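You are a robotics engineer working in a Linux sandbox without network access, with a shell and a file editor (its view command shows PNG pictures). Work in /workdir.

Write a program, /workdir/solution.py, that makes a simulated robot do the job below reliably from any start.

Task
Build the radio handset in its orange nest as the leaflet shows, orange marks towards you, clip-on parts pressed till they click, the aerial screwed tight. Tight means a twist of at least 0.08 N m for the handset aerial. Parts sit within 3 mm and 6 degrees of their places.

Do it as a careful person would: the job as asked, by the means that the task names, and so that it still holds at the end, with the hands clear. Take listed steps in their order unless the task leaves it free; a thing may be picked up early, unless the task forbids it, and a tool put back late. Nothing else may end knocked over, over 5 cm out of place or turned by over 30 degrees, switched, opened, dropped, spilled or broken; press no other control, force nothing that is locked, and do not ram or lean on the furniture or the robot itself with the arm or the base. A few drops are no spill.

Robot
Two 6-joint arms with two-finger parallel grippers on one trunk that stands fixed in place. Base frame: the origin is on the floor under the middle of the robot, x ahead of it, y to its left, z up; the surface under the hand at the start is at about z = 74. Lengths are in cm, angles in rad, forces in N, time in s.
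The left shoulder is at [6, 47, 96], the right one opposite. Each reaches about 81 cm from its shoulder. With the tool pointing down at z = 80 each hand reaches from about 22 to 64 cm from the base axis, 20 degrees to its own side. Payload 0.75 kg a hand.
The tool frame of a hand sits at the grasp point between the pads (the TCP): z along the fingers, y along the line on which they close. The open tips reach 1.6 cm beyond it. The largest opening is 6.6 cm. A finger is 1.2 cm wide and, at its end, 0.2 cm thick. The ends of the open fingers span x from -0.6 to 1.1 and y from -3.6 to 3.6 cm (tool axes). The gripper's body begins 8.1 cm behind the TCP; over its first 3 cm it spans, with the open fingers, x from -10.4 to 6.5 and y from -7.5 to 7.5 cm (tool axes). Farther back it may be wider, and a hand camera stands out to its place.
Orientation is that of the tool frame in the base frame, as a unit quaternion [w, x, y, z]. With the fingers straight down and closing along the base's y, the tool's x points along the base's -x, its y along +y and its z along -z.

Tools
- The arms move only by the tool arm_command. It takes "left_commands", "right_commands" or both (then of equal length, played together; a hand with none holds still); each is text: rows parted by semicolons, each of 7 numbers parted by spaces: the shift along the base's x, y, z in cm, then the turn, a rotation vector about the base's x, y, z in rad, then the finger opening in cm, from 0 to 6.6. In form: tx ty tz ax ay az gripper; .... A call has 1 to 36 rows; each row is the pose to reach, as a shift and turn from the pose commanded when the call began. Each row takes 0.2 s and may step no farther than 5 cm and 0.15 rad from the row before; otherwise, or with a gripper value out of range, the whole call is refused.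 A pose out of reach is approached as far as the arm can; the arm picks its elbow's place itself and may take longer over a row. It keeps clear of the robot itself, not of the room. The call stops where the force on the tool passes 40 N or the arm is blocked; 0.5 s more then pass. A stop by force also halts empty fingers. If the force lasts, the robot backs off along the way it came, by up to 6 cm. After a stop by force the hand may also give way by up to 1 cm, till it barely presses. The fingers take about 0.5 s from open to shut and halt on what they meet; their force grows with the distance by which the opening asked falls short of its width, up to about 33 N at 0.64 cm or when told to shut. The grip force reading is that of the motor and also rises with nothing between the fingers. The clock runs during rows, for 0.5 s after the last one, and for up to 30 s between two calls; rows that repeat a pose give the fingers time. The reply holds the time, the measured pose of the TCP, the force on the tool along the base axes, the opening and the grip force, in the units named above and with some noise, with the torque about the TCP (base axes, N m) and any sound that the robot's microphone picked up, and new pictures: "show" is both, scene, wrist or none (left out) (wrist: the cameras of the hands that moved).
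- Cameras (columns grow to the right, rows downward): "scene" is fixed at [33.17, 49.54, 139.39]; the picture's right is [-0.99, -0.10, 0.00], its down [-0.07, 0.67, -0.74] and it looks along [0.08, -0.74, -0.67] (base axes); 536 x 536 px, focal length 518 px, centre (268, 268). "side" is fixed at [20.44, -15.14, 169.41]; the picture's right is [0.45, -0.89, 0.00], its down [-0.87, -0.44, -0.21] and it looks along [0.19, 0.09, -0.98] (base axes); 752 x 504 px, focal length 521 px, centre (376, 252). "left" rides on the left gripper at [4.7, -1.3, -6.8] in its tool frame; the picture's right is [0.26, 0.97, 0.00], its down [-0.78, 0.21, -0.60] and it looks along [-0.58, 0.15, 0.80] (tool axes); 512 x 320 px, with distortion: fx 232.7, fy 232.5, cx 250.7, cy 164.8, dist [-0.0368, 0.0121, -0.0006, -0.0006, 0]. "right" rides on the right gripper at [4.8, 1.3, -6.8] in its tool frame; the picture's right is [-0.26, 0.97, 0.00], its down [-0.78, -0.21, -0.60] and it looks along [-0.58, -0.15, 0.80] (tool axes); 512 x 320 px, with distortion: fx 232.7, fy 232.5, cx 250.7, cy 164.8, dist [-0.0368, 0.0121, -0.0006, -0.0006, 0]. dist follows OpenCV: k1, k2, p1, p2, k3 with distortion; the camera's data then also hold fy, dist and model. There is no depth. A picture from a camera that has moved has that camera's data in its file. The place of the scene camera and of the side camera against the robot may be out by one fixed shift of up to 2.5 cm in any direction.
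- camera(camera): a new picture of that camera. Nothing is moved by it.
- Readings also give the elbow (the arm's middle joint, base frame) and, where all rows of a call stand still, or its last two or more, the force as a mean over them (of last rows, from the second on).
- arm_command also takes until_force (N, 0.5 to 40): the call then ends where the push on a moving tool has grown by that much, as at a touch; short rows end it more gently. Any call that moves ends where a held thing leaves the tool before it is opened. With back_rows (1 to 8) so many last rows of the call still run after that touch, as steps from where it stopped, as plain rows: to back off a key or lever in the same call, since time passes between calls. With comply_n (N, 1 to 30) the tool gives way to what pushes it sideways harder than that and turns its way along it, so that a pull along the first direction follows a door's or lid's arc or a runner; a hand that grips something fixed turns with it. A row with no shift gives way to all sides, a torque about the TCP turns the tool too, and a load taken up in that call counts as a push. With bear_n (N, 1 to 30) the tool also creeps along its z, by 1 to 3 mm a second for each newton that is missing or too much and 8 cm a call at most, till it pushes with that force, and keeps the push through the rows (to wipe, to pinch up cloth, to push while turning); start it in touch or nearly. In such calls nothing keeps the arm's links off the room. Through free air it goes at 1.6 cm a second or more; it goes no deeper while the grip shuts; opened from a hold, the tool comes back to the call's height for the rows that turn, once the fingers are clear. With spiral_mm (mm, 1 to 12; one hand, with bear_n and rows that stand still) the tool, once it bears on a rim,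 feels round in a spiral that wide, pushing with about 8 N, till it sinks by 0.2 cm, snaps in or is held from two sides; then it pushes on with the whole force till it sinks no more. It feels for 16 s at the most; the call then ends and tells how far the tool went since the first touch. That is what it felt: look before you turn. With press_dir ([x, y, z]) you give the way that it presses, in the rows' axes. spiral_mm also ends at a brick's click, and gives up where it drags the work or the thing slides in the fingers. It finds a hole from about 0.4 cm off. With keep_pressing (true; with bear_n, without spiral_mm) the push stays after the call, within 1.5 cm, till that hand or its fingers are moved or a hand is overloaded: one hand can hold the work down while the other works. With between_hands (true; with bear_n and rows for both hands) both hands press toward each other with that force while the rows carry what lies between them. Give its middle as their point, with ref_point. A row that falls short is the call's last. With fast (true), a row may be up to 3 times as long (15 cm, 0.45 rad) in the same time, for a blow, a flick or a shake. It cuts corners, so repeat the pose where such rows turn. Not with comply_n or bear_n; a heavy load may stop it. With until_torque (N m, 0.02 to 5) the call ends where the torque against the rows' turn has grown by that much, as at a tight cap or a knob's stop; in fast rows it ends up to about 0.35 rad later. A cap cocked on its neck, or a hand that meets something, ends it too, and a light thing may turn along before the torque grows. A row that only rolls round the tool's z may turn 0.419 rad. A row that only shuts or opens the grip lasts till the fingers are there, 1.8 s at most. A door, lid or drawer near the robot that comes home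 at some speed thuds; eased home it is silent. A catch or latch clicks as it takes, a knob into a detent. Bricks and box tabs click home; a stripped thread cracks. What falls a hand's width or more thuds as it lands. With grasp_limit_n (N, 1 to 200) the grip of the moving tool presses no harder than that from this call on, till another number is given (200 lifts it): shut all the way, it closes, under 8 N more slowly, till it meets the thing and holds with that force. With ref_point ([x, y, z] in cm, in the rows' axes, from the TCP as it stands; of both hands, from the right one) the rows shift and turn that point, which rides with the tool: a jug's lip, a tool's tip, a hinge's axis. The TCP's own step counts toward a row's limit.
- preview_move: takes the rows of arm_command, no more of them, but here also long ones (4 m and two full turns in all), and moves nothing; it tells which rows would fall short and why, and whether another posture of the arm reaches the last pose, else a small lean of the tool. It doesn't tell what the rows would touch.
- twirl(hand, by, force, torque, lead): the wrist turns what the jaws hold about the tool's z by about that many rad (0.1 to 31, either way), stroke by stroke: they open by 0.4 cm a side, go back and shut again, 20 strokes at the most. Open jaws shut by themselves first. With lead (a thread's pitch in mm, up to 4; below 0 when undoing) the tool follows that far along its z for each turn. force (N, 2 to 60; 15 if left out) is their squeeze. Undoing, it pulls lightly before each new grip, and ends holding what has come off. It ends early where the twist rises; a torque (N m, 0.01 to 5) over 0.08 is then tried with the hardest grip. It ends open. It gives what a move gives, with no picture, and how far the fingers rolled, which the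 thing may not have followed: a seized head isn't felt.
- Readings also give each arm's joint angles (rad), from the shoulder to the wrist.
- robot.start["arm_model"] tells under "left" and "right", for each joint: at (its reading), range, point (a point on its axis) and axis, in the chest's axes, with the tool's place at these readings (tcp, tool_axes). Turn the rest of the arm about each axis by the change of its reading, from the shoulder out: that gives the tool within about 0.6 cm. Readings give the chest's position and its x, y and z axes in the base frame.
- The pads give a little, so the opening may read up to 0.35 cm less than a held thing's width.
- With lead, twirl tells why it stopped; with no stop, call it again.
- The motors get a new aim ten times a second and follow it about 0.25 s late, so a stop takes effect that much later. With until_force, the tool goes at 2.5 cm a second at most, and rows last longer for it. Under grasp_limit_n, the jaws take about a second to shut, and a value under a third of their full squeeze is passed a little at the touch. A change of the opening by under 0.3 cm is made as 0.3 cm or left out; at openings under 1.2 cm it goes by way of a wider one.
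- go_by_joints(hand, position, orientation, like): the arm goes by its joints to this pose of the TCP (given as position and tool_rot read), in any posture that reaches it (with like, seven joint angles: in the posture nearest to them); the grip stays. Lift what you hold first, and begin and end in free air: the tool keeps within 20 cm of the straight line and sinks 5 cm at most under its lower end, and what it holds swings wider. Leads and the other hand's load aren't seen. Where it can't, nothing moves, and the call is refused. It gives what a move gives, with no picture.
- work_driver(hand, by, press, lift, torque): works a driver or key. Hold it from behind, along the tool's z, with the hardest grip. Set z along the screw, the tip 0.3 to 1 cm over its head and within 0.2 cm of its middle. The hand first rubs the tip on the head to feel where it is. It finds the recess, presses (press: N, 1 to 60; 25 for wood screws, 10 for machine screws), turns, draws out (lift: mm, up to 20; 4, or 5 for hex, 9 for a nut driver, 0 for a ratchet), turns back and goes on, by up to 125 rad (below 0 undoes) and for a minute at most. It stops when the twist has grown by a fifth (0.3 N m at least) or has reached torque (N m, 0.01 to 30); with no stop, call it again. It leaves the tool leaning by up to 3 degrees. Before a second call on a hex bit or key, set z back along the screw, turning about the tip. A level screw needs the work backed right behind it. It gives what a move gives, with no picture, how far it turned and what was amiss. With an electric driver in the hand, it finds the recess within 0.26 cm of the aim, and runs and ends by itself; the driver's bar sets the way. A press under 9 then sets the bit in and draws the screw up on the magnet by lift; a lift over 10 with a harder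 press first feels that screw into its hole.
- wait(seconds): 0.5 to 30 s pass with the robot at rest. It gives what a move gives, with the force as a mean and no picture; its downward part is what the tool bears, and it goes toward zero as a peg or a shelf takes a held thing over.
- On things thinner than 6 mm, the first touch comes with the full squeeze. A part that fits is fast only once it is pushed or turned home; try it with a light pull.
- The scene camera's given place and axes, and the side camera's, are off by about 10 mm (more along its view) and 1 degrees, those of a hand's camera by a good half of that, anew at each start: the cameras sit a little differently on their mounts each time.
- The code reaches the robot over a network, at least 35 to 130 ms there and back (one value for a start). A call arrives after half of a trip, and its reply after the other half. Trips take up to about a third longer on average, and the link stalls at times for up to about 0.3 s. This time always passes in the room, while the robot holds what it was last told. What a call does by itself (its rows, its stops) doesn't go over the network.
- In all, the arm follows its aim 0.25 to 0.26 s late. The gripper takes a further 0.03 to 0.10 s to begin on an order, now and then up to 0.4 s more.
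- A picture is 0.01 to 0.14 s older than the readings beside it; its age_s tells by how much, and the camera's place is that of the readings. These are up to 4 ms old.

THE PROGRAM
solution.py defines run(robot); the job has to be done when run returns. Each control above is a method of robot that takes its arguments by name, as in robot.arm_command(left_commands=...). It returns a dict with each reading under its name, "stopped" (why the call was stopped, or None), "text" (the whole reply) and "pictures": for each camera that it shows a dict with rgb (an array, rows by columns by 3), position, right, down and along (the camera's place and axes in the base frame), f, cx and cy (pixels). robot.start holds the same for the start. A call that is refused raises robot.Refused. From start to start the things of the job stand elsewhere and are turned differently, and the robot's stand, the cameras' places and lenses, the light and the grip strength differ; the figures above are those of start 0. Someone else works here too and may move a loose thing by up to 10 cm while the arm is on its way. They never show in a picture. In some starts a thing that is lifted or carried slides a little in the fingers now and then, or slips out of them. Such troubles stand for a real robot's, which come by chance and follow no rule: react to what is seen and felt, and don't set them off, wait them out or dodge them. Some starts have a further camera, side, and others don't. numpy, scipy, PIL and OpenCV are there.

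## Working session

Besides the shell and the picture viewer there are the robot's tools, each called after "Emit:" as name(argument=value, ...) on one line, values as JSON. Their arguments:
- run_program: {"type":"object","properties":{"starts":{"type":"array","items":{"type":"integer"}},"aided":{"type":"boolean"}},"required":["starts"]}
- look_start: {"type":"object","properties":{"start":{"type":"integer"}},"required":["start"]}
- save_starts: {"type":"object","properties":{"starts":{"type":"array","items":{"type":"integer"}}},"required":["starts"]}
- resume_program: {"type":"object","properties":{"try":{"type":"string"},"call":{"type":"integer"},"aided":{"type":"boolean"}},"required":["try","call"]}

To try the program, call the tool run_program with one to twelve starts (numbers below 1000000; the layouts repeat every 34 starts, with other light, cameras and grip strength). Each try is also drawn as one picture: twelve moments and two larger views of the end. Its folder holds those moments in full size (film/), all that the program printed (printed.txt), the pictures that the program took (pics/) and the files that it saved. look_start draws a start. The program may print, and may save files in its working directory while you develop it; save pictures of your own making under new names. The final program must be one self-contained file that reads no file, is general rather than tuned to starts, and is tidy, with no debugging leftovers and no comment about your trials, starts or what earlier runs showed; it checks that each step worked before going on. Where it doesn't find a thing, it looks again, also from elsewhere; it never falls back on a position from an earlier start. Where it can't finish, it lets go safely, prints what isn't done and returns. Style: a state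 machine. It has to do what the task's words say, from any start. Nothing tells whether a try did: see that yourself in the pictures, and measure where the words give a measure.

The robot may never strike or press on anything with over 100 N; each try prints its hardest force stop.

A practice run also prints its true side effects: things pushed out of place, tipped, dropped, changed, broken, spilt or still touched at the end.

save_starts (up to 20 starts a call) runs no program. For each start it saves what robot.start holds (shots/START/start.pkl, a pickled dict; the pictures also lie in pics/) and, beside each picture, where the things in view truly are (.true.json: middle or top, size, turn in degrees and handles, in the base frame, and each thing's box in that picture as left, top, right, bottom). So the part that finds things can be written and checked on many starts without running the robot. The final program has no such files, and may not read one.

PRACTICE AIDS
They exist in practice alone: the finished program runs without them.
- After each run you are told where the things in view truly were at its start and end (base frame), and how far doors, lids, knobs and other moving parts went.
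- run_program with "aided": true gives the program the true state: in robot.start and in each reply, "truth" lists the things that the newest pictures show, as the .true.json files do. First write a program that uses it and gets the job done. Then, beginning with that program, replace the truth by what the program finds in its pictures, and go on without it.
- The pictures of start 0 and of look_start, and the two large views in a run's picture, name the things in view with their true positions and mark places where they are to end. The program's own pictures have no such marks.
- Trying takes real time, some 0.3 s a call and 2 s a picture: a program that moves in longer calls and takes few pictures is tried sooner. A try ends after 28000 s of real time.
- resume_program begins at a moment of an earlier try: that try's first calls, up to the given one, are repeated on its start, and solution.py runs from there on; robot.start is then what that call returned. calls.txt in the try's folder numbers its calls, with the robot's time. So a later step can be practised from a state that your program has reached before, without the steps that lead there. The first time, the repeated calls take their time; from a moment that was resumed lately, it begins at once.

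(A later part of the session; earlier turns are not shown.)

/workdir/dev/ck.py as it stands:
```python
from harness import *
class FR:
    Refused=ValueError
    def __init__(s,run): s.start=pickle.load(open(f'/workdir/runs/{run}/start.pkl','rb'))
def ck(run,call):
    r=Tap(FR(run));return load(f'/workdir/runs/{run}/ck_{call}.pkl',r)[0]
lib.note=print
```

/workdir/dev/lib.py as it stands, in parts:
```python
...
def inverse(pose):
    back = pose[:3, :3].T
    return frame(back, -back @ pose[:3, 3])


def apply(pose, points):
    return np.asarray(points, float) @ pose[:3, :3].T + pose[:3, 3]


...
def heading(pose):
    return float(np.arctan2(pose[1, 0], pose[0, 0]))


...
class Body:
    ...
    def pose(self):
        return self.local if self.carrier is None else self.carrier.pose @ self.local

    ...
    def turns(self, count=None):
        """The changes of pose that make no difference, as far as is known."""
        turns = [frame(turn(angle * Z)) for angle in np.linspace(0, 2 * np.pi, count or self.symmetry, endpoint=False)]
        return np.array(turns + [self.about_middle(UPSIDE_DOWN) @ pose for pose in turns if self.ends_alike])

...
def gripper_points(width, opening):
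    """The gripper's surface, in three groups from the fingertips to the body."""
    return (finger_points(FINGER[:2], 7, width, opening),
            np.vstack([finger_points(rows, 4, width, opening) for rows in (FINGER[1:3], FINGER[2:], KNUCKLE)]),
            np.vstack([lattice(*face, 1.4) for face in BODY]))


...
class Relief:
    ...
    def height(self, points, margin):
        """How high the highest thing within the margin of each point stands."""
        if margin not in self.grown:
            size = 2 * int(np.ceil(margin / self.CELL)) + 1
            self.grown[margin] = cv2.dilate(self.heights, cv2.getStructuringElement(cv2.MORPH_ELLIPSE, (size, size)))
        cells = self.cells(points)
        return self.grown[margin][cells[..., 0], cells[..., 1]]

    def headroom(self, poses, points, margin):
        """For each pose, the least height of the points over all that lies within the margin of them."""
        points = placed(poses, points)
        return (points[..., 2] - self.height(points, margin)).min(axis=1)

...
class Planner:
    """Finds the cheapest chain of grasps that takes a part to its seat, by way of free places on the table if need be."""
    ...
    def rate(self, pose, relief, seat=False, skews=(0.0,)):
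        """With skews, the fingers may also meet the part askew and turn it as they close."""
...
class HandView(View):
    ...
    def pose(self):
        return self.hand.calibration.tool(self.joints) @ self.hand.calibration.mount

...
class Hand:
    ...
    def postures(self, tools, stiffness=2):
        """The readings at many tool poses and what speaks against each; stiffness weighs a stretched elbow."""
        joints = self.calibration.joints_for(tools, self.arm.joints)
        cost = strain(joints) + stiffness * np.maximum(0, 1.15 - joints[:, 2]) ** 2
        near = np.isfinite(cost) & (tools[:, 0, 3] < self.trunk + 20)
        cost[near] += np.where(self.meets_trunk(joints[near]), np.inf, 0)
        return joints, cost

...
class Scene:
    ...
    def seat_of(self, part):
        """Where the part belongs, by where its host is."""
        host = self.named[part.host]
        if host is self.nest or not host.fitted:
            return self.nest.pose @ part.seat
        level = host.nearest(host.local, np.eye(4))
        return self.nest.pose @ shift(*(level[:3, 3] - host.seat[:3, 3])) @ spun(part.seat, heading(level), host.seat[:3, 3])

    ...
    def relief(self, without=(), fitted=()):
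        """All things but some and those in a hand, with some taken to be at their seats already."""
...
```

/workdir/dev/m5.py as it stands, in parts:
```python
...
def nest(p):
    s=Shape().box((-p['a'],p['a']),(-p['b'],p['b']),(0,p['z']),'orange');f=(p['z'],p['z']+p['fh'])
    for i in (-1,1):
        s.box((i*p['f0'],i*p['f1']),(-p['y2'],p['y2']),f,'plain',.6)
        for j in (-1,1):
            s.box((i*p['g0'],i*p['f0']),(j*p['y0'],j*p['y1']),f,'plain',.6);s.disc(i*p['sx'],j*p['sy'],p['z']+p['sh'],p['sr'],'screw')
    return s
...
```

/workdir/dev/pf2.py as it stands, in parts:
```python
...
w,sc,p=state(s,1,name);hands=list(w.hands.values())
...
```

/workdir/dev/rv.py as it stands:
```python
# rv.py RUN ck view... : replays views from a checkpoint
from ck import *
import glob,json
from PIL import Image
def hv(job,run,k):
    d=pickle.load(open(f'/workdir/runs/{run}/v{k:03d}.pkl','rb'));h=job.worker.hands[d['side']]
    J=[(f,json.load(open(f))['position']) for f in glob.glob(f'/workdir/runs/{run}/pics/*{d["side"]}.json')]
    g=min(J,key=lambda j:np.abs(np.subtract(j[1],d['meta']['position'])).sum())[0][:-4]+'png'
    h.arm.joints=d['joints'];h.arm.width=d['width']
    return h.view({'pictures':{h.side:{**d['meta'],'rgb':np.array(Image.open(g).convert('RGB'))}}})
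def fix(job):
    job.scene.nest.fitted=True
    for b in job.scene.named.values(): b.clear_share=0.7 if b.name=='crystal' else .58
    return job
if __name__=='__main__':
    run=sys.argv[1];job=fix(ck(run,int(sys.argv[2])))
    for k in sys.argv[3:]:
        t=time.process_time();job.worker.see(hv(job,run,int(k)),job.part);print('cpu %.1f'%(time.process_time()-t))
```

Emit:
run_program(starts=[78,36,53,40], aided=true)

```text
start 78: the program ran to its end; ended at 347 s after 59 calls; force stops 0; side effects: none; picture: runs/039_start78/film.png
truly, at the start (base frame, cm): handset case middle [59.8, 24.8, 74.8], turned 105.0 degrees; nine-volt battery middle [64.0, -3.5, 74.8], turned 112.0 degrees; circuit board middle [40.8, 23.1, 74.8], turned -6.0 degrees; radio crystal middle [38.0, -21.6, 74.4], turned 50.0 degrees; green power button middle [62.8, 3.9, 74.6], turned -30.0 degrees; blue stick unit middle [41.5, -28.0, 75.3], turned 125.0 degrees; yellow stick unit middle [45.5, -20.6, 75.3], turned -93.0 degrees; handset cover middle [55.1, -21.5, 76.0], turned 85.0 degrees; handset aerial middle [61.2, -13.9, 78.5], turned -92.0 degrees; red lamp lens middle [36.8, 6.0, 74.7], turned -150.0 degrees; blue thumb cap middle [59.2, -2.7, 74.7], turned -156.0 degrees; yellow thumb cap middle [41.5, -10.4, 74.7], turned 7.0 degrees; new white gear middle [45.2, 35.5, 75.1], turned -90.0 degrees; green gear middle [52.2, 45.9, 76.2], turned -90.0 degrees
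truly, at the end (base frame, cm): handset case middle [59.8, 24.8, 74.8], turned 105.0 degrees; nine-volt battery middle [41.6, -15.4, 74.8], turned 72.0 degrees; circuit board middle [40.8, 23.1, 74.8], turned -6.0 degrees; radio crystal middle [38.0, -21.6, 74.4], turned 50.0 degrees; green power button middle [62.8, 3.9, 74.6], turned -30.0 degrees; blue stick unit middle [41.5, -28.0, 75.3], turned 125.0 degrees; yellow stick unit middle [45.5, -20.6, 75.3], turned -93.0 degrees; handset cover middle [55.1, -21.5, 76.0], turned 85.0 degrees; handset aerial middle [36.7, -15.8, 78.5], turned 116.0 degrees; red lamp lens middle [36.8, 6.0, 74.7], turned -150.0 degrees; blue thumb cap middle [36.3, -10.7, 74.7], turned 114.0 degrees; yellow thumb cap middle [41.5, -10.4, 74.7], turned 7.0 degrees; new white gear middle [45.2, 35.5, 75.1], turned -90.0 degrees; red thumb nut middle [52.2, 52.0, 80.3], turned -90.0 degrees; clear bridge middle [52.2, 52.0, 79.1], turned -90.0 degrees; green gear middle [52.2, 45.9, 76.2], turned -90.0 degrees
ke the case to its seat
Setback in PLAN: there is no way to take the case to its seat
Setback in PLAN: there is no way to take the case to its seat
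Setback in PLAN: there is no way to take the case to its seat
Setback in PLAN: there is no way to take the case to its seat
Setback in PLAN: there is no way to take the case to its seat
Setback in PLAN: there is no way to take the case to its seat
Setback in PLAN: there is no way to take the case to its seat
Setback in PLAN: there is no way to take the case to its seat
Setback in PLAN: there is no way to take the case to its seat
Setback in PLAN: there is no way to take the case to its seat
Setback in PLAN: there is no way to take the case to its seat
Setback in PLAN: there is no way to take the case to its seat
Setback in PLAN: there is no way to take the case to its seat
Setback in PLAN: there is no way to take the case to its seat
Setback in PLAN: there is no way to take the case to its seat
Setback in PLAN: there is no way to take the case to its seat
Setback in PLAN: there is no way to take the case to its seat
Setback in PLAN: there is no way to take the case to its seat
Setback in PLAN: there is no way to take the case to its seat
Setback in PLAN: there is no way to take the case to its seat
Setback in PLAN: there is no way to take the case to its seat
Setback in PLAN: there is no way to take the case to its seat
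Setback in PLAN: there is no way to take the case to its seat
Setback in PLAN: there is no way to take the case to its seat
Setback in PLAN: there is no way to take the case to its seat
Setback in PLAN: there is no way to take the case to its seat
Setback in PLAN: there is no way to take the case to its seat
Setback in PLAN: there is no way to take the case to its seat
Setback in PLAN: there is no way to take the case to its seat
Setback in PLAN: there is no way to take the case to its seat
Setback in PLAN: there is no way to take the case to its seat
Setback in PLAN: there is no way to take the case to its seat
Setback in PLAN: there is no way to take the case to its seat
Setback in PLAN: there is no way to take the case to its seat
Setback in PLAN: there is no way to take the case to its seat
Setback in PLAN: there is no way to take the case to its seat
Setback in PLAN: there is no way to take the case to its seat
Setback in PLAN: there is no way to take the case to its seat
Not fitted: case, battery, board, crystal, button, blue stick, yellow stick, cover, aerial, lens, blue cap, yellow cap.

start 36: the program ran to its end; ended at 1042 s after 331 calls; force stops 0; side effects: none; picture: runs/039_start36/film.png
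truly, at the start (base frame, cm): handset case middle [40.4, 9.6, 74.8], turned -109.0 degrees; nine-volt battery middle [42.8, -10.2, 74.8], turned 127.0 degrees; circuit board middle [54.0, 34.0, 74.8], turned -80.0 degrees; radio crystal middle [59.3, -11.5, 74.4], turned 176.0 degrees; green power button middle [34.8, -5.2, 74.6], turned -50.0 degrees; blue stick unit middle [39.8, -2.7, 75.3], turned -171.0 degrees; yellow stick unit middle [50.7, -16.1, 75.3], turned 143.0 degrees; handset cover middle [63.9, 13.3, 76.0], turned -80.0 degrees; handset aerial middle [66.9, -7.7, 78.5], turned -59.0 degrees; red lamp lens middle [55.3, 21.7, 74.7], turned 80.0 degrees; blue thumb cap middle [63.3, -14.0, 74.7], turned 70.0 degrees; yellow thumb cap middle [34.6, 20.3, 74.7], turned 137.0 degrees; new white gear middle [45.2, 45.5, 75.1], turned -90.0 degrees
truly, at the end (base frame, cm): handset case middle [51.8, 7.0, 75.4], turned -90.0 degrees; nine-volt battery middle [51.8, 6.9, 75.8], turned -90.0 degrees; circuit board middle [51.8, 7.0, 76.6], turned -90.0 degrees; radio crystal middle [52.9, 7.0, 77.7], turned 90.0 degrees; green power button middle [50.5, 5.9, 78.3], turned -109.0 degrees; blue stick unit middle [51.8, 11.2, 78.6], turned 90.0 degrees; yellow stick unit middle [51.8, 2.8, 78.6], turned -90.0 degrees; handset cover middle [51.8, 7.0, 77.8], turned -90.0 degrees; handset aerial middle [53.3, 7.0, 83.5], turned -54.0 degrees; red lamp lens middle [50.4, 8.3, 79.7], turned 65.0 degrees; blue thumb cap middle [51.8, 11.2, 80.3], turned 58.0 degrees; yellow thumb cap middle [51.8, 2.8, 80.3], turned 37.0 degrees; new white gear middle [45.2, 45.5, 75.1], turned -90.0 degrees; green cell middle [48.5, -56.2, 76.1], turned -50.0 degrees;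 red thumb nut middle [52.2, 62.0, 80.3], turned -90.0 degrees; green gear middle [52.2, 55.9, 76.2], turned -90.0 degrees
Setback in PICK: the case is not where it was
Setback in SCREW: the right arm was stopped: stopped in row 4 (right hand): the held thing left the tool; the commanded pose is now the measured one
The handset is built.

start 53: the program ran to its end; ended at 598 s after 143 calls; force stops 0; side effects: none; picture: runs/039_start53/film.png
truly, at the start (base frame, cm): handset case middle [33.5, 4.8, 74.8], turned -89.0 degrees; nine-volt battery middle [44.4, -12.2, 74.8], turned 25.0 degrees; circuit board middle [35.8, 22.4, 74.8], turned -82.0 degrees; radio crystal middle [33.6, -12.9, 74.4], turned 105.0 degrees; green power button middle [27.0, 14.1, 74.6], turned 17.0 degrees; blue stick unit middle [51.0, -9.5, 75.3], turned 21.0 degrees; yellow stick unit middle [63.3, -12.8, 75.3], turned 20.0 degrees; handset cover middle [59.0, 3.1, 76.0], turned -78.0 degrees; handset aerial middle [57.9, -8.8, 78.5], turned -81.0 degrees; red lamp lens middle [50.7, 22.2, 74.7], turned -40.0 degrees; blue thumb cap middle [43.5, -17.6, 74.7], turned 53.0 degrees; yellow thumb cap middle [54.7, 20.6, 74.7], turned -41.0 degrees; new white gear middle [40.2, 45.5, 75.1], turned -90.0 degrees; green cell middle [43.5, -56.2, 76.1], turned -50.0 degrees
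truly, at the end (base frame, cm): handset case middle [46.8, 7.0, 75.4], turned -90.0 degrees; nine-volt battery middle [46.8, 7.0, 75.8], turned -90.0 degrees; circuit board middle [46.8, 7.0, 76.6], turned -90.0 degrees; radio crystal middle [54.7, -6.1, 74.4], turned 31.0 degrees; green power button middle [27.0, 14.1, 74.6], turned 17.0 degrees; blue stick unit middle [49.1, -15.7, 75.3], turned 24.0 degrees; yellow stick unit middle [63.3, -12.8, 75.3], turned 20.0 degrees; handset cover middle [59.0, 3.1, 76.0], turned -78.0 degrees; handset aerial middle [57.9, -8.8, 78.5], turned -81.0 degrees; red lamp lens middle [50.7, 22.2, 74.7], turned -40.0 degrees; blue thumb cap middle [43.5, -17.6, 74.7], turned 53.0 degrees; yellow thumb cap middle [54.7, 20.6, 74.7], turned -41.0 degrees; new white gear middle [40.2, 45.5, 75.1], turned -90.0 degrees; green cell middle [43.5, -56.2, 76.1], turned -50.0 degrees; red thumb nut middle [47.2, 62.0, 80.3], turned -90.0 degrees; green gear middle [47.2, 55.9, 76.2], turned -90.0 degrees
y the crystal down
Setback in PICK: the fingers did not close on the crystal
Setback in PICK: the fingers did not close on the crystal
Setback in PICK: there is no room to take the crystal so
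Setback in PLAN: there is no way to take the crystal to its seat
Setback in PLAN: there is no way to take the crystal to its seat
Setback in PLAN: there is no way to take the crystal to its seat
Setback in PLAN: there is no way to take the crystal to its seat
Setback in PLAN: there is no way to take the crystal to its seat
Setback in PLAN: there is no way to take the crystal to its seat
Setback in PLAN: there is no way to take the crystal to its seat
Setback in PLAN: there is no way to take the crystal to its seat
Setback in PLAN: there is no way to take the crystal to its seat
Setback in PLAN: there is no way to take the crystal to its seat
Setback in PLAN: there is no way to take the crystal to its seat
Setback in PLAN: there is no way to take the crystal to its seat
Setback in PLAN: there is no way to take the crystal to its seat
Setback in PLAN: there is no way to take the crystal to its seat
Setback in PLAN: there is no way to take the crystal to its seat
Setback in PLAN: there is no way to take the crystal to its seat
Setback in PLAN: there is no way to take the crystal to its seat
Setback in PLAN: there is no way to take the crystal to its seat
Setback in PLAN: there is no way to take the crystal to its seat
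Setback in PLAN: there is no way to take the crystal to its seat
Setback in PLAN: there is no way to take the crystal to its seat
Setback in PLAN: there is no way to take the crystal to its seat
Setback in PLAN: there is no way to take the crystal to its seat
Setback in PLAN: there is no way to take the crystal to its seat
Setback in PLAN: there is no way to take the crystal to its seat
Setback in PLAN: there is no way to take the crystal to its seat
Setback in PLAN: there is no way to take the crystal to its seat
Setback in PLAN: there is no way to take the crystal to its seat
Setback in PLAN: there is no way to take the crystal to its seat
Setback in PLAN: there is no way to take the crystal to its seat
Setback in PLAN: there is no way to take the crystal to its seat
Setback in PLAN: there is no way to take the crystal to its seat
Setback in PLAN: there is no way to take the crystal to its seat
Setback in PLAN: there is no way to take the crystal to its seat
Not fitted: crystal, button, blue stick, yellow stick, cover, aerial, lens, blue cap, yellow cap.

start 40: the program ran to its end; ended at 1056 s after 345 calls; force stops 0; side effects: none; picture: runs/039_start40/film.png
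truly, at the start (base frame, cm): handset case middle [36.9, 3.3, 74.8], turned -89.0 degrees; nine-volt battery middle [27.7, 5.4, 74.8], turned -79.0 degrees; circuit board middle [54.3, 27.7, 74.8], turned -101.0 degrees; radio crystal middle [58.9, -15.1, 74.4], turned -30.0 degrees; green power button middle [41.8, -10.6, 74.6], turned -115.0 degrees; blue stick unit middle [37.4, -12.0, 75.3], turned -59.0 degrees; yellow stick unit middle [29.9, -19.2, 75.3], turned -146.0 degrees; handset cover middle [57.8, 3.1, 76.0], turned -91.0 degrees; handset aerial middle [46.2, -17.4, 78.5], turned -98.0 degrees; red lamp lens middle [48.1, 22.5, 74.7], turned -174.0 degrees; blue thumb cap middle [29.4, -10.2, 74.7], turned -71.0 degrees; yellow thumb cap middle [64.6, -22.0, 74.7], turned -158.0 degrees; new white gear middle [40.2, 40.5, 75.1], turned -90.0 degrees
truly, at the end (base frame, cm): handset case middle [46.7, 2.0, 75.4], turned -90.0 degrees; nine-volt battery middle [46.6, 1.9, 75.8], turned -90.0 degrees; circuit board middle [46.7, 2.0, 76.6], turned -90.0 degrees; radio crystal middle [47.8, 2.0, 77.7], turned 91.0 degrees; green power button middle [45.4, 0.9, 78.3], turned 157.0 degrees; blue stick unit middle [46.7, 6.2, 78.6], turned 180.0 degrees; yellow stick unit middle [46.7, -2.2, 78.6], turned 180.0 degrees; handset cover middle [46.7, 2.0, 77.8], turned -90.0 degrees; handset aerial middle [48.2, 2.0, 83.5], turned 158.0 degrees; red lamp lens middle [45.3, 3.3, 79.7], turned -38.0 degrees; blue thumb cap middle [46.7, 6.2, 80.3], turned -56.0 degrees; yellow thumb cap middle [46.7, -2.2, 80.3], turned -85.0 degrees; new white gear middle [40.2, 40.5, 75.1], turned -90.0 degrees; red thumb nut middle [47.2, 57.0, 80.3], turned -90.0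 degrees; clear bridge middle [47.2, 57.0, 79.1], turned -90.0 degrees; orange gear middle [47.2, 54.2, 75.9], turned -90.0 degrees
The handset is built.
```

```bash
cd /workdir; python3 dev/sm.py 039 | cut -c1-260 | uniq -f1 | head -50; grep -v "^   \[v\|^   find" runs/039_start78/notes.txt | cut -c1-200 | head -90
```

```text
039_start36 t 1033 cpu 303 ca:2/1 ba:2/1 bo:1/1 cr:3/6 bu:1/1 blst:1/1 yest:1/1 co:1/1P ae:2/2@21.2 le:1/3 blca:2/1 yeca:1/2
     c21 PICK: the case is not where it was
     c203  STOP stopped in row 4 (right hand): the held thing left the tool; the comm
     c203 SCREW: the right arm was stopped: stopped in row 4 (right hand): the held t
     c330 The handset is built.
039_start40 t 1048 cpu 315 ca:1/1 ba:1/1 bo:1/1 cr:4/8TT bu:2/2 blst:2/1 yest:2/1 co:2/1 ae:1/1@19.5 le:1/1 blca:1/1 yeca:1/1
     c344 The handset is built.
039_start53 t 562 cpu 298 ca:1/1 ba:2/1S blst:0/0 bo:1/1 cr:6/1TS
     c46 The blue stick is not where it was thought to be.
     c107 TURN_OVER: there is nowhere to lay the crystal down
     c108 RECOVER: there is nowhere to lay the crystal down
     c119 PICK: the fingers did not close on the crystal
     c141 PICK: there is no room to take the crystal so
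     c142 PLAN: there is no way to take the crystal to its seat
039_start78 t 312 cpu 244 ca:0/0 ae:1/0 ba:2/0 blca:1/0
     c34 PICK: there is no room to take the battery so
     c58 PLAN: there is no way to take the case to its seat
== SURVEY  call 0 t 0 cpu 5
   see nest:0.72 | [-0.    0.    0.01  0.46  0.28  0.2 ]
   see nest:0.69 | [-0.   -0.   -0.   -0.03 -0.05 -0.04]
   see nest:0.73 | [ 0.    0.   -0.01  0.22 -0.35  0.03]
   see nest:0.81 | [ 0.   -0.   -0.   -0.48  0.14  0.15]
   see nest:0.78 | [-0.    0.    0.   -0.08  0.19 -0.04]
   see nest:0.76 | 
   see  | 
   see nest:0.72 | 
   see  | 
   see nest:0.61 | 
   see  | 
   see nest:0.72 | 
   vs truth case [ 0.4 -0.1  0.1] battery [0.4 0.  0.2] board [ 0.3 -0.1  0.2] crystal [ 0.3 -0.3  0.2] button [0.3 0.1 0.2] blue stick [ 0.6 -0.1  0.2] yellow stick [0.4 0.2 0.2] cover [0.4 0.1 0.2] 
== LOCATE case call 20 t 90 cpu 78
   see case:0.73 board:0.75 | [-0.   -0.    0.    0.02  0.12  0.01]
   inspect case 0.73 0.69 0.42 [-0.01 -0.    0.    0.06  0.19  0.02]
== PLAN case call 21 t 122 cpu 80
   plan aerial [('right', 2.6, 22), ('right', 2.9, -30)]
== LOCATE aerial call 21 t 122 cpu 113
   see nest:0.85 cover:0.97 battery:0.94 aerial:0.82 blue cap:0.97 yellow cap:0.98 | [-0.   -0.    0.   -0.27 -0.04 -0.01]
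   inspect aerial 0.82 0.81 0.67 [ 0.01 -0.01  0.   -0.03  0.19 -0.03]
== PLAN case call 23 t 163 cpu 116
   plan aerial [('right', 2.4, 22), ('right', 2.9, -30)]
== PICK aerial call 23 t 163 cpu 135
   see nest:0.69 cover:0.89 battery:0.88 blue cap:0.95 aerial:0.77 | [ 0.   -0.    0.    0.14  0.01 -0.03]
   miss [-0.03 -0.02 -0.  ]
   width 1.85 of 1.9 miss [0.01 0.   0.01] 33.4
   see battery:0.88 blue cap:0.98 cover:0.78 nest:0.70 aerial:0.73 | [-0.04 -0.05  0.    0.03 -0.04  0.02]
== LAY aerial call 28 t 194 cpu 138
   see yellow cap:0.97 crystal:0.52 aerial:0.64 | [-0.    0.    0.   -0.01 -0.01  0.01]
   miss [-0.35 -0.18 -0.04]
   see nest:0.79 yellow cap:0.97 yellow stick:0.78 blue stick:0.77 aerial:0.82 crystal:0.76 | [-0.    0.    0.   -0.21  0.07 -0.  ]
== PLAN case call 33 t 208 cpu 141
   plan battery [('right', 16.9, -45), ('right', 2.0, 23)]
== LOCATE battery call 33 t 208 cpu 147
   see nest:0.59 battery:0.87 case:0.86 button:0.95 blue cap:0.86 | [ 0.   -0.   -0.    0.    0.07  0.02]
   inspect battery 0.87 0.87 0.26 [ 0.01 -0.01  0.    0.06  0.09  0.1 ]
== PLAN case call 34 t 222 cpu 149
   plan battery [('right', 14.0, -45), ('right', 2.0, 23)]
== PICK battery call 34 t 222 cpu 156
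   see battery:0.89 button:0.82 blue cap:0.89 | [-0.   -0.    0.    0.02 -0.02  0.  ]
>> Setback in PICK: there is no room to take the battery so
== RECOVER battery call 35 t 237 cpu 157
== PLAN case call 36 t 238 cpu 157
   plan battery [('right', 16.7, -45), ('right', 2.0, 23)]
== PICK battery call 36 t 238 cpu 163
   see battery:0.89 case:0.62 blue cap:0.93 button:0.70 | [-0.    0.   -0.   -0.01 -0.01 -0.01]
   miss [-0.04  0.08 -0.01]
   width 4.7 of 4.8 miss [ 0.06  0.1  -0.01] 32.4
   see battery:0.82 button:0.79 blue cap:0.94 case:0.71 | [-0.   -0.   -0.01  0.   -0.25  0.14]
== LAY battery call 41 t 254 cpu 165
   see nest:0.87 cover:0.89 blue stick:0.76 yellow cap:0.92 battery:0.68 yellow stick:0.93 aerial:0.62 crystal:0.59 | [-0.   -0.   -0.01 -0.    0.   -0.03]
   miss [-0.06  0.05  0.01]
   see nest:0.93 cover:0.90 battery:0.90 blue stick:0.80 yellow stick:0.90 aerial:0.68 yellow cap:0.97 button:0.69 crystal:0.54 | [-0.    0.   -0.05 -0.06 -0.09  0.01]
== PLAN case call 46 t 267 cpu 170
   plan blue cap [('right', 5.5, 30), ('left', 2.5, 30)]
== LOCATE blue cap call 46 t 267 cpu 175
   see nest:0.77 blue cap:0.95 button:0.82 cover:0.64 | [ 0.   -0.   -0.   -0.07 -0.01 -0.01]
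   inspect blue cap 0.95 0.98 0.52 [ 0.   -0.01  0.   -0.02  0.   -0.14]
== PLAN case call 47 t 278 cpu 177
   plan blue cap [('right', 5.4, 30), ('left', 2.5, 30)]
== PICK blue cap call 47 t 278 cpu 181
   see nest:0.80 blue cap:0.97 button:0.81 | [ 0.    0.    0.    0.03 -0.    0.  ]
   miss [-0.04  0.07  0.  ]
   width 1.68 of 1.8 miss [ 0.01  0.03 -0.01] 32.7
   see nest:0.57 button:0.86 blue cap:0.95 | [ 0.   -0.01  0.   -0.11 -0.01  0.27]
== LAY blue cap call 53 t 300 cpu 184
   see nest:0.77 yellow cap:0.97 battery:0.79 blue cap:0.97 aerial:0.93 | [-0.    0.01 -0.    0.01  0.01  0.03]
   miss [-0.07 -0.04 -0.  ]
   see nest:0.74 yellow cap:0.98 blue cap:0.99 battery:0.69 | [-0.    0.    0.    0.02  0.01 -0.01]
== PLAN case call 58 t 312 cpu 187
>> Setback in PLAN: there is no way to take the case to its seat
== RECOVER case call 58 t 312 cpu 191
== PLAN case call 58 t 312 cpu 192
>> Setback in PLAN: there is no way to take the case to its seat
== RECOVER case call 58 t 312 cpu 193
== PLAN case call 58 t 312 cpu 193
>> Setback in PLAN: there is no way to take the case to its seat
== RECOVER case call 58 t 312 cpu 194
== PLAN case call 58 t 312 cpu 194
>> Setback in PLAN: there is no way to take the case to its seat
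== RECOVER case call 58 t 312 cpu 196
== PLAN case call 58 t 312 cpu 196
>> Setback in PLAN: there is no way to take the case to its seat
== RECOVER case call 58 t 312 cpu 197
== PLAN case call 58 t 312 cpu 197
>> Setback in PLAN: there is no way to take the case to its seat
== RECOVER case call 58 t 312 cpu 198
== PLAN case call 58 t 312 cpu 199
```

```bash
cd /workdir/dev; cat pf2.py; cat > pf3.py <<'P'
# pf3.py RUN ck part : why no grasp
from rv import *
def why(job,part,pose,relief,slack=1.0,seat=False):
    hands=list(job.worker.hands.values());pl=Planner(part,hands,slack)
    r=pl.rate(pose,relief,seat=seat,skews=(0.,) if seat else SKEWS);print('best by hand',(r.costs+pl.costs).min(axis=1).round(1),'n',np.isfinite(r.costs).sum(axis=1))
    tools=((pose@part.turns())[:,None]@pl.poses);W=np.broadcast_to(pl.widths,tools.shape[:2]);ok=(np.abs(tools[...,2,1])<.15)&(tools[...,2,2]<-.5);tools=tools[ok];W=W[ok]
    for h in hands:
        q,c=h.postures(tools,2);f=np.isfinite(c);print(h.side,'reachable',f.sum(),'of',len(f))
        seen=set()
        for k in np.argsort(c):
            if not f[k]: break
            key=(round(np.degrees(np.arcsin(tools[k][2,0]))),round(np.degrees(heading(tools[k]))/30))
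            if key in seen: continue
            seen.add(key)
            same=[j for j in np.flatnonzero(f) if (round(np.degrees(np.arcsin(tools[j][2,0]))),round(np.degrees(heading(tools[j]))/30))==key and W[j]==W[k]]
            R=np.array([relief.headroom(tools[same],p,m[0]*slack) for p,m in zip(gripper_points(round(W[k],1),round(min(W[k]+1,6.6),1)),CLEARANCES)]).T
            j=(R-[m[1]*slack for m in CLEARANCES]).min(axis=1).argmax()
            P=apply(tools[same[j]],gripper_points(round(W[k],1),round(min(W[k]+1,6.6),1))[2]);w=(P[:,2]-relief.height(P,.9*slack)).argmin()
            print('  tilt,head',key,'cost %.1f'%c[same[j]],'room',R[j].round(1),'worst body pt',apply(inverse(tools[same[j]]),P[w]).round(1),P[w].round(1))
            if len(seen)>7: break
if __name__=='__main__':
    job=fix(ck(sys.argv[1],int(sys.argv[2])));p=job.scene.named[sys.argv[3]];sc=job.scene;print(p.middle,np.degrees(heading(p.pose)),'nest',sc.nest.middle)
    sl=float(sys.argv[4]) if len(sys.argv)>4 else 1.
    print('source');why(job,p,p.pose,sc.relief(without=[p]),sl)
    print('seat');why(job,p,sc.seat_of(p),sc.relief(without=[p]),sl,True)
P
OPENBLAS_NUM_THREADS=1 python3 pf3.py 039_start78 58 case 0.3
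```

```text
from pf import *
s,name=int(sys.argv[1]),sys.argv[2]
w,sc,p=state(s,1,name);hands=list(w.hands.values())
loose=[q for q in sc.parts if not q.fitted]
for slack in (1,.3):
    pl=Planner(p,hands,slack)
    print(slack,'all loose gone',pl.ease(p.pose,sc.relief(without=loose)),'no fitted',pl.ease(p.pose,sc.relief(without=sc.parts)),'no nest',pl.ease(p.pose,sc.relief(without=sc.parts+[sc.nest])))
    print('  only',{q.name:round(pl.ease(p.pose,sc.relief(without=[x for x in loose if x is not q])),1) for q in loose[1:]})
rel=Relief(sc.nest.middle*[1,1,0]+74*Z,[],[(p.middle,30)]);r=pl.rate(p.pose,rel,skews=SKEWS);c=r.costs+pl.costs;b=np.unravel_index(c.argmin(),c.shape);T=r.tools[b];g=pl.grasps[b[1]]
print(np.isfinite(c).sum(),c.min(),np.degrees(np.arcsin(T[2,0])),T[:3,3],hands[b[0]].joints_for(T))
rel=sc.relief(without=loose)
for pts,(m,l,a) in zip(gripper_points(round(g.width,1),round(r.openings[b],1)),CLEARANCES):
    P=apply(T,pts);room=P[:,2]-rel.height(P,m*.3);k=room.argmin();print(room.min(),pts[k],P[k])
[60.109 24.811 74.82 ] 104.72613612350838 nest [52.002 -2.991 74.468]
source
best by hand [0.8 inf] n [137   0]
left reachable 391 of 773
  tilt,head (8, -3) cost 0.6 room [0.8 3.1 6.1] worst body pt [-11.8  -2.8 -10. ] [60.1 35.8 84.8]
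  tilt,head (15, -3) cost 0.1 room [0.7 2.9 3.1] worst body pt [-11.8  -2.8 -10. ] [59.8 36.9 82.9]
  tilt,head (-15, 3) cost 0.3 room [0.7 3.  6.2] worst body pt [ 6.4  3.4 -5.6] [62.2 30.3 80.3]
  tilt,head (23, -3) cost 0.0 room [0.6 2.6 0.2] worst body pt [-11.8  -2.8 -10. ] [59.6 37.8 80.9]
  tilt,head (-23, 3) cost 0.1 room [0.6 2.7 5.1] worst body pt [ 6.4  3.4 -5.6] [62.  30.9 79.2]
  tilt,head (-8, 3) cost 1.6 room [0.8 3.2 7.2] worst body pt [ 6.4  3.4 -5.6] [62.4 29.5 81.2]
  tilt,head (30, -3) cost 0.1 room [ 0.5  2.3 -2.6] worst body pt [-11.8  -2.8 -10. ] [59.4 38.5 78.8]
  tilt,head (-30, 3) cost 0.1 room [0.5 2.5 4. ] worst body pt [ 6.4  3.4 -5.6] [61.9 31.4 78.1]
right reachable 0 of 773
seat
best by hand [4.  2.2] n [49 95]
left reachable 119 of 773
  tilt,head (45, -3) cost 0.4 room [0.4 1.3 0.5] worst body pt [-10.4   2.8  -8.1] [49.2 14.6 74.6]
  tilt,head (37, -3) cost 0.5 room [0.5 1.6 2.4] worst body pt [-10.4   2.8  -8.1] [49.2 14.6 76.5]
  tilt,head (52, -3) cost 0.6 room [ 0.3  0.9 -1.4] worst body pt [-10.4   2.8  -8.1] [49.2 14.4 72.7]
  tilt,head (-45, 3) cost 0.6 room [0.4 1.5 2. ] worst body pt [ 6.4 -3.4 -5.6] [48.6  9.5 76.1]
  tilt,head (-52, 3) cost 0.7 room [0.3 1.2 0.8] worst body pt [ 6.4 -3.4 -5.6] [48.6  9.6 74.9]
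  tilt,head (-37, 3) cost 0.9 room [0.5 1.9 3.3] worst body pt [ 6.4 -3.4 -5.6] [48.6  9.3 77.4]
  tilt,head (60, -3) cost 1.0 room [ 0.3  0.5 -3.5] worst body pt [-11.8   2.8 -10. ] [49.2 16.3 70.6]
  tilt,head (-60, 3) cost 1.0 room [ 0.3  0.8 -0.4] worst body pt [ 6.4 -3.4 -5.6] [48.6  9.4 73.6]
right reachable 251 of 773
  tilt,head (30, 3) cost 1.3 room [0.5 2.3 1.2] worst body pt [-10.4   1.4  -8.1] [ 53.4 -14.2  78.4]
  tilt,head (-30, -3) cost 1.9 room [0.5 2.4 3.7] worst body pt [ 6.4  3.4 -5.6] [48.6 -8.9 78.6]
  tilt,head (38, 3) cost 0.7 room [ 0.5  1.9 -0.7] worst body pt [-10.4   1.4  -8.1] [ 53.4 -14.5  76.5]
  tilt,head (-38, -3) cost 0.9 room [0.5 2.1 2.5] worst body pt [ 6.4  3.4 -5.6] [48.6 -9.3 77.4]
  tilt,head (23, 3) cost 1.8 room [0.6 2.6 3. ] worst body pt [-10.4   1.4  -8.1] [ 53.4 -15.2  80.2]
  tilt,head (-45, -3) cost 0.7 room [0.4 1.8 1.3] worst body pt [ 6.4  3.4 -5.6] [48.6 -9.5 76.1]
  tilt,head (45, 3) cost 0.5 room [ 0.4  1.5 -2.6] worst body pt [-10.4   1.4  -8.1] [ 53.4 -14.6  74.6]
  tilt,head (-23, -3) cost 3.6 room [0.6 2.7 4.8] worst body pt [ 6.4  3.4 -5.6] [48.6 -9.9 79.7]
```

```bash
cd /workdir; grep -v "^   \[v" runs/039_start53/notes.txt | sed -n '/== LOCATE crystal/,$p' | cut -c1-170 | head -150
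```

```text
== LOCATE crystal call 74 t 303 cpu 151
   see nest:0.80 blue stick:0.93 blue cap:0.98 case:0.64 crystal:0.75 | [ 0.   -0.01  0.   -0.07 -0.01 -0.02]
   inspect crystal 0.75 0.75 0.75 [ 0.02  1.57 -0.01 -0.72 -0.22  0.67]
   see blue cap:0.99 crystal:0.77 | [ 0.    0.   -0.    0.   -0.    0.01]
   inspect crystal 0.77 0.78 0.78 [ 0.01 -1.57  0.01  0.5  -0.34  0.73]
== PLAN crystal call 76 t 312 cpu 156
   plan crystal [('right', 1.3, 0), ('left', 7.4, 45)]
== PICK crystal call 76 t 312 cpu 164
   see crystal:0.86 button:0.83 | [-0.    0.   -0.   -0.   -0.01 -0.  ]
   miss [-0.02 -0.11 -0.05]
   width 1.29 of 1.3 miss [-0.02 -0.05 -0.04] 30.9
   see button:0.90 crystal:0.69 | [ 0.02 -0.01 -0.02  0.06 -0.2  -0.06]
== PLAN crystal call 83 t 340 cpu 166
   plan crystal [('right', 2.4, 0), ('left', 7.4, 45)]
== PICK crystal call 83 t 340 cpu 173
   see crystal:0.76 | [-0.02  0.01  0.   -0.01 -0.02 -0.06]
   miss [-0.03 -0.08 -0.15]
   width 1.19 of 1.3 miss [-0.01 -0.13 -0.16] 31.5
   see  | [0. 0. 0. 0. 0. 0.]
== LAY crystal call 88 t 357 cpu 174
   see  | [0. 0. 0. 0. 0. 0.]
   miss [ 0.04  0.05 -0.09]
   see button:0.88 crystal:0.67 | [ 0.    0.03  0.   -0.02  0.05  0.09]
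== PLAN crystal call 93 t 364 cpu 176
   plan crystal [('left', 7.9, 45)]
== PICK crystal call 93 t 364 cpu 176
   see board:0.71 case:0.78 nest:0.79 yellow stick:0.79 aerial:0.87 blue stick:0.87 battery:0.56 cover:0.79 crystal:0.56 | [-0.    0.   -0.    0.02 -0.1   1.15]
   miss [ 0.02 -0.13 -0.07]
   width 1.19 of 1.3 miss [-0.03 -0.06 -0.14] 30.8
   see nest:0.78 board:0.67 yellow stick:0.82 case:0.57 aerial:0.86 cover:0.85 battery:0.45 | [0. 0. 0. 0. 0. 0.]
== INSERT crystal call 100 t 385 cpu 180
   vantage [0.  0.  0.2]
   see nest:0.96 board:0.62 cover:0.87 aerial:0.82 yellow stick:0.82 case:0.44 | [0. 0. 0. 0. 0. 0.]
   peck [0. 0.] [0.07 0.   0.23] [-0.07  0.06 -0.09] [ 1.8 -1.6  6.9] False 1.17
   press 16 [-0.09  0.07 -0.12] [ 3.8 -3.9 14.5] False
   press 22 [-0.09  0.08 -0.16] [ 0.5  1.7 22.7] False
   press 28 [-0.1   0.08 -0.17] [ 1.8 -3.3 29.6] False
   press 33 [-0.1   0.08 -0.18] [ 1.8 -1.5 33. ] False
== TURN_OVER crystal call 107 t 404 cpu 183
   see nest:0.77 board:0.74 cover:0.88 aerial:0.87 yellow stick:0.75 yellow cap:0.92 case:0.73 blue stick:0.60 | [0. 0. 0. 0. 0. 0.]
>> Setback in TURN_OVER: there is nowhere to lay the crystal down
== RECOVER crystal call 108 t 405 cpu 185
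>> Setback in RECOVER: there is nowhere to lay the crystal down
== RECOVER crystal call 109 t 409 cpu 186
>> Setback in RECOVER: there is nowhere to lay the crystal down
== RECOVER crystal call 109 t 409 cpu 187
== SEARCH crystal call 113 t 417 cpu 187
   see board:0.77 nest:0.81 cover:0.78 case:0.73 aerial:0.85 yellow stick:0.72 yellow cap:0.88 blue stick:0.60 | 
   find crystal 0.12 0.01 [41.6 10.1 74.9]
   see board:0.78 nest:0.73 case:0.66 cover:0.78 yellow cap:0.94 yellow stick:0.59 | 
   find crystal 0.11 0.03 [41.7  9.7 75. ]
   see nest:0.76 board:0.72 case:0.65 blue stick:0.62 button:0.83 cover:0.70 yellow cap:0.82 aerial:0.98 | 
   see nest:0.80 board:0.69 cover:0.89 case:0.69 button:0.85 | 
   at seat 0.43
   find crystal 0.34 0.1 [47.   6.9 77.7]
== LOCATE crystal call 117 t 438 cpu 202
   see board:0.77 nest:0.72 case:0.79 cover:0.88 aerial:0.90 yellow stick:0.86 crystal:0.67 | [ 0.   -0.03  0.   -0.09  0.07 -0.09]
   inspect crystal 0.67 0.53 0.01 [ 0.   -0.06  0.   -0.07  0.06 -0.11]
   see board:0.72 nest:0.73 case:0.68 yellow cap:0.89 crystal:0.66 | [ 0.   -0.02  0.    0.02 -0.09  0.03]
   inspect crystal 0.66 0.51 0.51 [-0.   -0.08 -0.   -0.06 -0.08 -0.04]
== PLAN crystal call 119 t 454 cpu 211
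   plan crystal [('left', 2.2, 0), ('left', 7.3, 45)]
== PICK crystal call 119 t 454 cpu 218
   see board:0.72 nest:0.97 case:0.95 cover:0.87 button:0.83 crystal:0.55 | [-0.01  0.01  0.01 -0.01  0.16 -0.01]
   miss [-0.05 -0.08  0.18]
   width 0.0 of 1.3 miss [ 0.16 -0.21  0.34] 24.7
   see board:0.73 nest:0.95 case:0.90 cover:0.85 button:0.68 crystal:0.60 | [ 0.01 -0.02  0.01 -0.12 -0.    0.01]
>> Setback in PICK: the fingers did not close on the crystal
== RECOVER crystal call 126 t 485 cpu 223
== LOCATE crystal call 126 t 485 cpu 223
   see nest:0.93 board:0.75 case:0.75 button:0.77 cover:0.77 crystal:0.60 | [-0.    0.    0.    0.04  0.06 -0.02]
   inspect crystal 0.6 0.67 0.15 [-1.22 -1.21 -1.24 -0.07 -0.06  0.68]
   see board:0.68 nest:0.86 case:0.79 cover:0.88 yellow cap:0.81 crystal:0.52 | [-0.01 -0.01  0.   -0.09  0.06  0.07]
   inspect crystal 0.52 0.55 0.03 [-0.01 -0.03  0.01 -0.08  0.33  0.04]
   see board:0.73 nest:0.84 cover:0.83 case:0.59 aerial:0.85 yellow stick:0.77 crystal:0.33 blue stick:0.61 | [0. 0. 0. 0. 0. 0.]
   inspect crystal 0.33 0.51 0.51 [-0.03 -1.58 -0.02  1.67  0.03  0.63]
== PLAN crystal call 129 t 507 cpu 240
   plan crystal [('left', 5.6, 45)]
== PICK crystal call 129 t 507 cpu 240
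   see board:0.73 nest:0.85 cover:0.85 case:0.76 blue stick:0.72 aerial:0.92 yellow stick:0.42 crystal:0.46 | [ 0.01  0.01  0.01 -0.08 -0.13  0.12]
   miss [0.1  0.14 0.01]
   width 0.0 of 1.3 miss [ 0.08 -0.02  0.02] 24.2
   see board:0.76 cover:0.86 case:0.86 nest:0.67 blue stick:0.73 aerial:0.94 yellow stick:0.59 crystal:0.49 | [-0.   -0.03  0.01 -0.3   0.01  0.07]
>> Setback in PICK: the fingers did not close on the crystal
== RECOVER crystal call 137 t 527 cpu 244
== LOCATE crystal call 138 t 530 cpu 244
   see nest:0.82 board:0.76 case:0.82 blue stick:0.79 button:0.67 crystal:0.71 | [ 0.   -0.02  0.02 -0.44 -0.05 -0.01]
   inspect crystal 0.71 0.66 0.36 [-0.   -0.05  0.03 -0.7   0.07  0.02]
   see board:0.73 nest:0.78 case:0.73 cover:0.97 yellow cap:0.88 crystal:0.50 | [ 0.02  0.    0.01  0.03 -0.18 -0.09]
   inspect crystal 0.5 0.61 0.12 [-1.22 -1.22 -1.23 -0.07 -0.32  0.15]
   see nest:0.82 board:0.67 cover:0.80 case:0.64 aerial:0.83 yellow stick:0.75 crystal:0.47 blue stick:0.64 | [-0.    0.   -0.01 -0.02  0.09 -0.01]
   inspect crystal 0.47 0.5 0.1 [ 0.03 -0.02  0.02 -0.21 -0.17  0.14]
== PLAN crystal call 141 t 549 cpu 255
   plan crystal [('left', 2.2, 7), ('left', 7.3, 45)]
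== PICK crystal call 141 t 549 cpu 260
   see nest:0.87 board:0.72 case:0.76 crystal:0.69 | [ 0.02 -0.02 -0.02 -0.24 -0.3  -0.24]
>> Setback in PICK: there is no room to take the crystal so
== RECOVER crystal call 142 t 562 cpu 262
== PLAN crystal call 142 t 562 cpu 262
>> Setback in PLAN: there is no way to take the crystal to its seat
== RECOVER crystal call 142 t 562 cpu 263
== PLAN crystal call 142 t 562 cpu 263
>> Setback in PLAN: there is no way to take the crystal to its seat
== RECOVER crystal call 142 t 562 cpu 264
== PLAN crystal call 142 t 562 cpu 264
>> Setback in PLAN: there is no way to take the crystal to its seat
== RECOVER crystal call 142 t 562 cpu 265
== PLAN crystal call 142 t 562 cpu 265
>> Setback in PLAN: there is no way to take the crystal to its seat
== RECOVER crystal call 142 t 562 cpu 266
== PLAN crystal call 142 t 562 cpu 267
>> Setback in PLAN: there is no way to take the crystal to its seat
== RECOVER crystal call 142 t 562 cpu 267
== PLAN crystal call 142 t 562 cpu 268
>> Setback in PLAN: there is no way to take the crystal to its seat
== RECOVER crystal call 142 t 562 cpu 268
== PLAN crystal call 142 t 562 cpu 269
>> Setback in PLAN: there is no way to take the crystal to its seat
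== RECOVER crystal call 142 t 562 cpu 269
== PLAN crystal call 142 t 562 cpu 270
>> Setback in PLAN: there is no way to take the crystal to its seat
== RECOVER crystal call 142 t 562 cpu 270
== PLAN crystal call 142 t 562 cpu 271
>> Setback in PLAN: there is no way to take the crystal to its seat
== RECOVER crystal call 142 t 562 cpu 272
== PLAN crystal call 142 t 562 cpu 272
>> Setback in PLAN: there is no way to take the crystal to its seat
== RECOVER crystal call 142 t 562 cpu 273
== PLAN crystal call 142 t 562 cpu 273
>> Setback in PLAN: there is no way to take the crystal to its seat
== RECOVER crystal call 142 t 562 cpu 274
== PLAN crystal call 142 t 562 cpu 274
>> Setback in PLAN: there is no way to take the crystal to its seat
== RECOVER crystal call 142 t 562 cpu 275
== PLAN crystal call 142 t 562 cpu 275
>> Setback in PLAN: there is no way to take the crystal to its seat
== RECOVER crystal call 142 t 562 cpu 276
== PLAN crystal call 142 t 562 cpu 276
>> Setback in PLAN: there is no way to take the crystal to its seat
== RECOVER crystal call 142 t 562 cpu 277
== PLAN crystal call 142 t 562 cpu 277
>> Setback in PLAN: there is no way to take the crystal to its seat
== RECOVER crystal call 142 t 562 cpu 278
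== PLAN crystal call 142 t 562 cpu 278
>> Setback in PLAN: there is no way to take the crystal to its seat
== RECOVER crystal call 142 t 562 cpu 279
== PLAN crystal call 142 t 562 cpu 279
>> Setback in PLAN: there is no way to take the crystal to its seat
== RECOVER crystal call 142 t 562 cpu 280
== PLAN crystal call 142 t 562 cpu 280
```

```bash
cd /workdir; grep -A3 "== VERIFY crystal" runs/03*/notes.txt | grep truth | cut -c1-100; grep -v "^   \[v" runs/039_start40/notes.txt | sed -n '/== LOCATE crystal/,/== VERIFY crystal/p' | cut -c1-150 | grep -v "^   see.*| \[0. 0. 0. 0. 0. 0.\]" | head -120
```

```text
runs/032_start0/notes.txt-   truth [47.8, -13.1, 77.7] 89.0 0
runs/032_start1/notes.txt-   truth [47.7, -8.0, 77.7] -90.0 180
runs/032_start1/notes.txt-   truth [47.7, -8.0, 77.7] -90.0 180
runs/032_start7/notes.txt-   truth [42.8, -1.2, 77.9] -107.0 161
runs/038_start13/notes.txt-   truth [42.7, -8.1, 77.7] 89.0 0
runs/038_start37/notes.txt-   truth [52.7, 7.1, 77.7] 90.0 0
runs/038_start44/notes.txt-   truth [52.8, -2.9, 77.7] 90.0 0
runs/038_start57/notes.txt-   truth [52.8, 2.0, 77.7] 90.0 0
runs/039_start36/notes.txt-   truth [52.7, 7.1, 77.7] 90.0 0
runs/039_start40/notes.txt-   truth [47.9, 1.9, 77.7] 91.0 0
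== LOCATE crystal call 62 t 258 cpu 142
   see nest:0.72 case:0.52 cover:0.68 button:0.76 crystal:0.71 | [-0.   -0.   -0.    0.15  0.   -0.16]
   inspect crystal 0.71 0.61 0.61 [-0.    3.12 -0.    0.21  0.26  1.02]
   see cover:0.70 crystal:0.37 | [ 0.  0. -0. -0.  0. -0.]
   inspect crystal 0.37 0.51 0.51 [ 0.01 -1.58  0.01  0.61 -0.1   0.64]
== PLAN crystal call 65 t 278 cpu 148
   plan crystal [('right', 9.8, 53)]
== PICK crystal call 65 t 278 cpu 149
   see yellow cap:0.92 crystal:0.65 | [-0.   -0.06 -0.   -0.17  0.02 -0.08]
   miss [-0.05  0.22  0.07]
   width 1.3 of 1.3 miss [-0.04  0.1   0.06] 33.2
   see yellow cap:0.95 crystal:0.70 | [-0.02  0.   -0.02 -0.02  0.05 -0.04]
== PLAN crystal call 73 t 293 cpu 151
   plan crystal [('right', 6.9, 53)]
== PICK crystal call 73 t 293 cpu 151
   see nest:0.65 board:0.60 yellow cap:0.95 case:0.57 crystal:0.66 cover:0.78 | [-0.    0.01  0.02  0.14 -0.19  0.14]
   miss [ 0.25 -0.19  0.09]
   width 1.19 of 1.3 miss [ 0.33 -0.29  0.1 ] 32.5
== INSERT crystal call 80 t 308 cpu 154
   vantage [0.  0.  0.2]
   peck [0. 0.] [-0.04  0.01  0.27] [-0.08  0.06  0.12] [ 0.2 -1.9  8.9] False 1.19
   press 16 [-0.07  0.06  0.08] [ 2.8  1.6 16.2] False
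   press 22 [-0.1   0.07  0.06] [-1.5 -6.9 23.4] False
   press 28 [-0.03  0.1  -0.09] [ 3.8  3.2 27.4] False
   press 33 [-0.01  0.05 -0.27] [ 4.7  8.4 33.1] False
== TURN_OVER crystal call 87 t 325 cpu 157
   miss [ 0.    0.08 -0.16]
   see nest:0.75 board:0.61 cover:0.86 case:0.61 crystal:0.62 | [ 0.   -0.   -0.   -0.06 -0.04 -0.45]
== PLAN crystal call 93 t 341 cpu 162
   plan crystal [('left', 7.8, 45)]
== PICK crystal call 93 t 341 cpu 163
   see nest:0.84 board:0.60 case:0.54 crystal:0.70 | [ 0.   -0.   -0.    0.03 -0.04  0.16]
   miss [ 0.05 -0.03 -0.01]
   width 1.19 of 1.3 miss [ 0.1  -0.09 -0.01] 32.7
== INSERT crystal call 99 t 360 cpu 166
   vantage [0.  0.  0.2]
   peck [0. 0.] [ 0.1  -0.09  0.46] [ 0.12 -0.07  0.44] [ 1.7 -2.5  9. ] False 1.19
   peck [0. 0.] [ 0.11 -0.03  0.45] [0.09 0.08 0.16] [ 0.5 -1.2  8.6] False 1.19
   press 16 [0.11 0.08 0.13] [ 2.3 -3.2 15.3] False
   press 22 [0.07 0.08 0.  ] [-0.2 -0.3 20.5] False
   press 28 [ 0.09  0.09 -0.05] [ 2.3 -4.  27. ] False
   press 33 [ 0.12  0.09 -0.05] [ 3.5 -7.8 34.6] False
   peck [0. 0.] [-0.09 -0.02  0.4 ] [-0.09 -0.03  0.38] [-0.2  3.   9.1] False 1.19
   peck [0. 0.] [-0.04 -0.02  0.38] [-0.03 -0.01  0.36] [-0.8  2.6  9. ] False 1.19
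   peck [0.02 0.02] [0.02 0.08 0.32] [0.03 0.05 0.29] [ 1.4 -1.5  8.3] False 1.19
   press 16 [0.05 0.03 0.24] [ 4.  -4.2 15. ] False
   press 22 [0.09 0.07 0.17] [ 2.9 -3.2 19.4] False
   press 28 [ 0.05  0.08 -0.07] [ 5.7 -6.3 23.7] False
   press 33 [ 0.09  0.06 -0.11] [ 3.  -2.9 32.9] False
== TURN_OVER crystal call 118 t 396 cpu 170
   miss [ 0.02 -0.06 -0.11]
   see nest:0.78 cover:0.96 crystal:0.66 case:0.43 | [-0.    0.01 -0.   -0.13 -0.02 -0.45]
== PLAN crystal call 124 t 413 cpu 176
   plan crystal [('left', 7.5, 45)]
== PICK crystal call 124 t 413 cpu 176
   see board:0.63 nest:0.46 case:0.65 button:0.76 crystal:0.66 blue stick:0.97 aerial:0.98 | [-0.    0.   -0.    0.13 -0.08  0.42]
   miss [-0.05  0.07 -0.09]
   width 1.19 of 1.3 miss [-0.06  0.06 -0.1 ] 33.3
== INSERT crystal call 129 t 429 cpu 179
   vantage [0.  0.  0.2]
   peck [0. 0.] [-0.   -0.11  0.54] [ 0.04 -0.1   0.5 ] [ 4.1 -6.2  7.7] False 1.19
   peck [0.   0.02] [ 0.19 -0.13  0.39] [ 0.17 -0.09  0.24] [ 3.  -7.3  8.8] False 1.19
   HEARD snap
   press 16 [ 0.15 -0.08  0.12] [ 0.3 -0.8 16.3] True
== RELEASE crystal call 135 t 446 cpu 182
   see nest:0.84 cover:0.94 case:0.80 board:0.58 aerial:0.74 crystal:0.60 | [ 0.    0.    0.    0.04 -0.    0.  ]
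   seated off [ 0.    0.    0.    0.04 -0.01  0.  ]
== VERIFY crystal call 138 t 449 cpu 184
```

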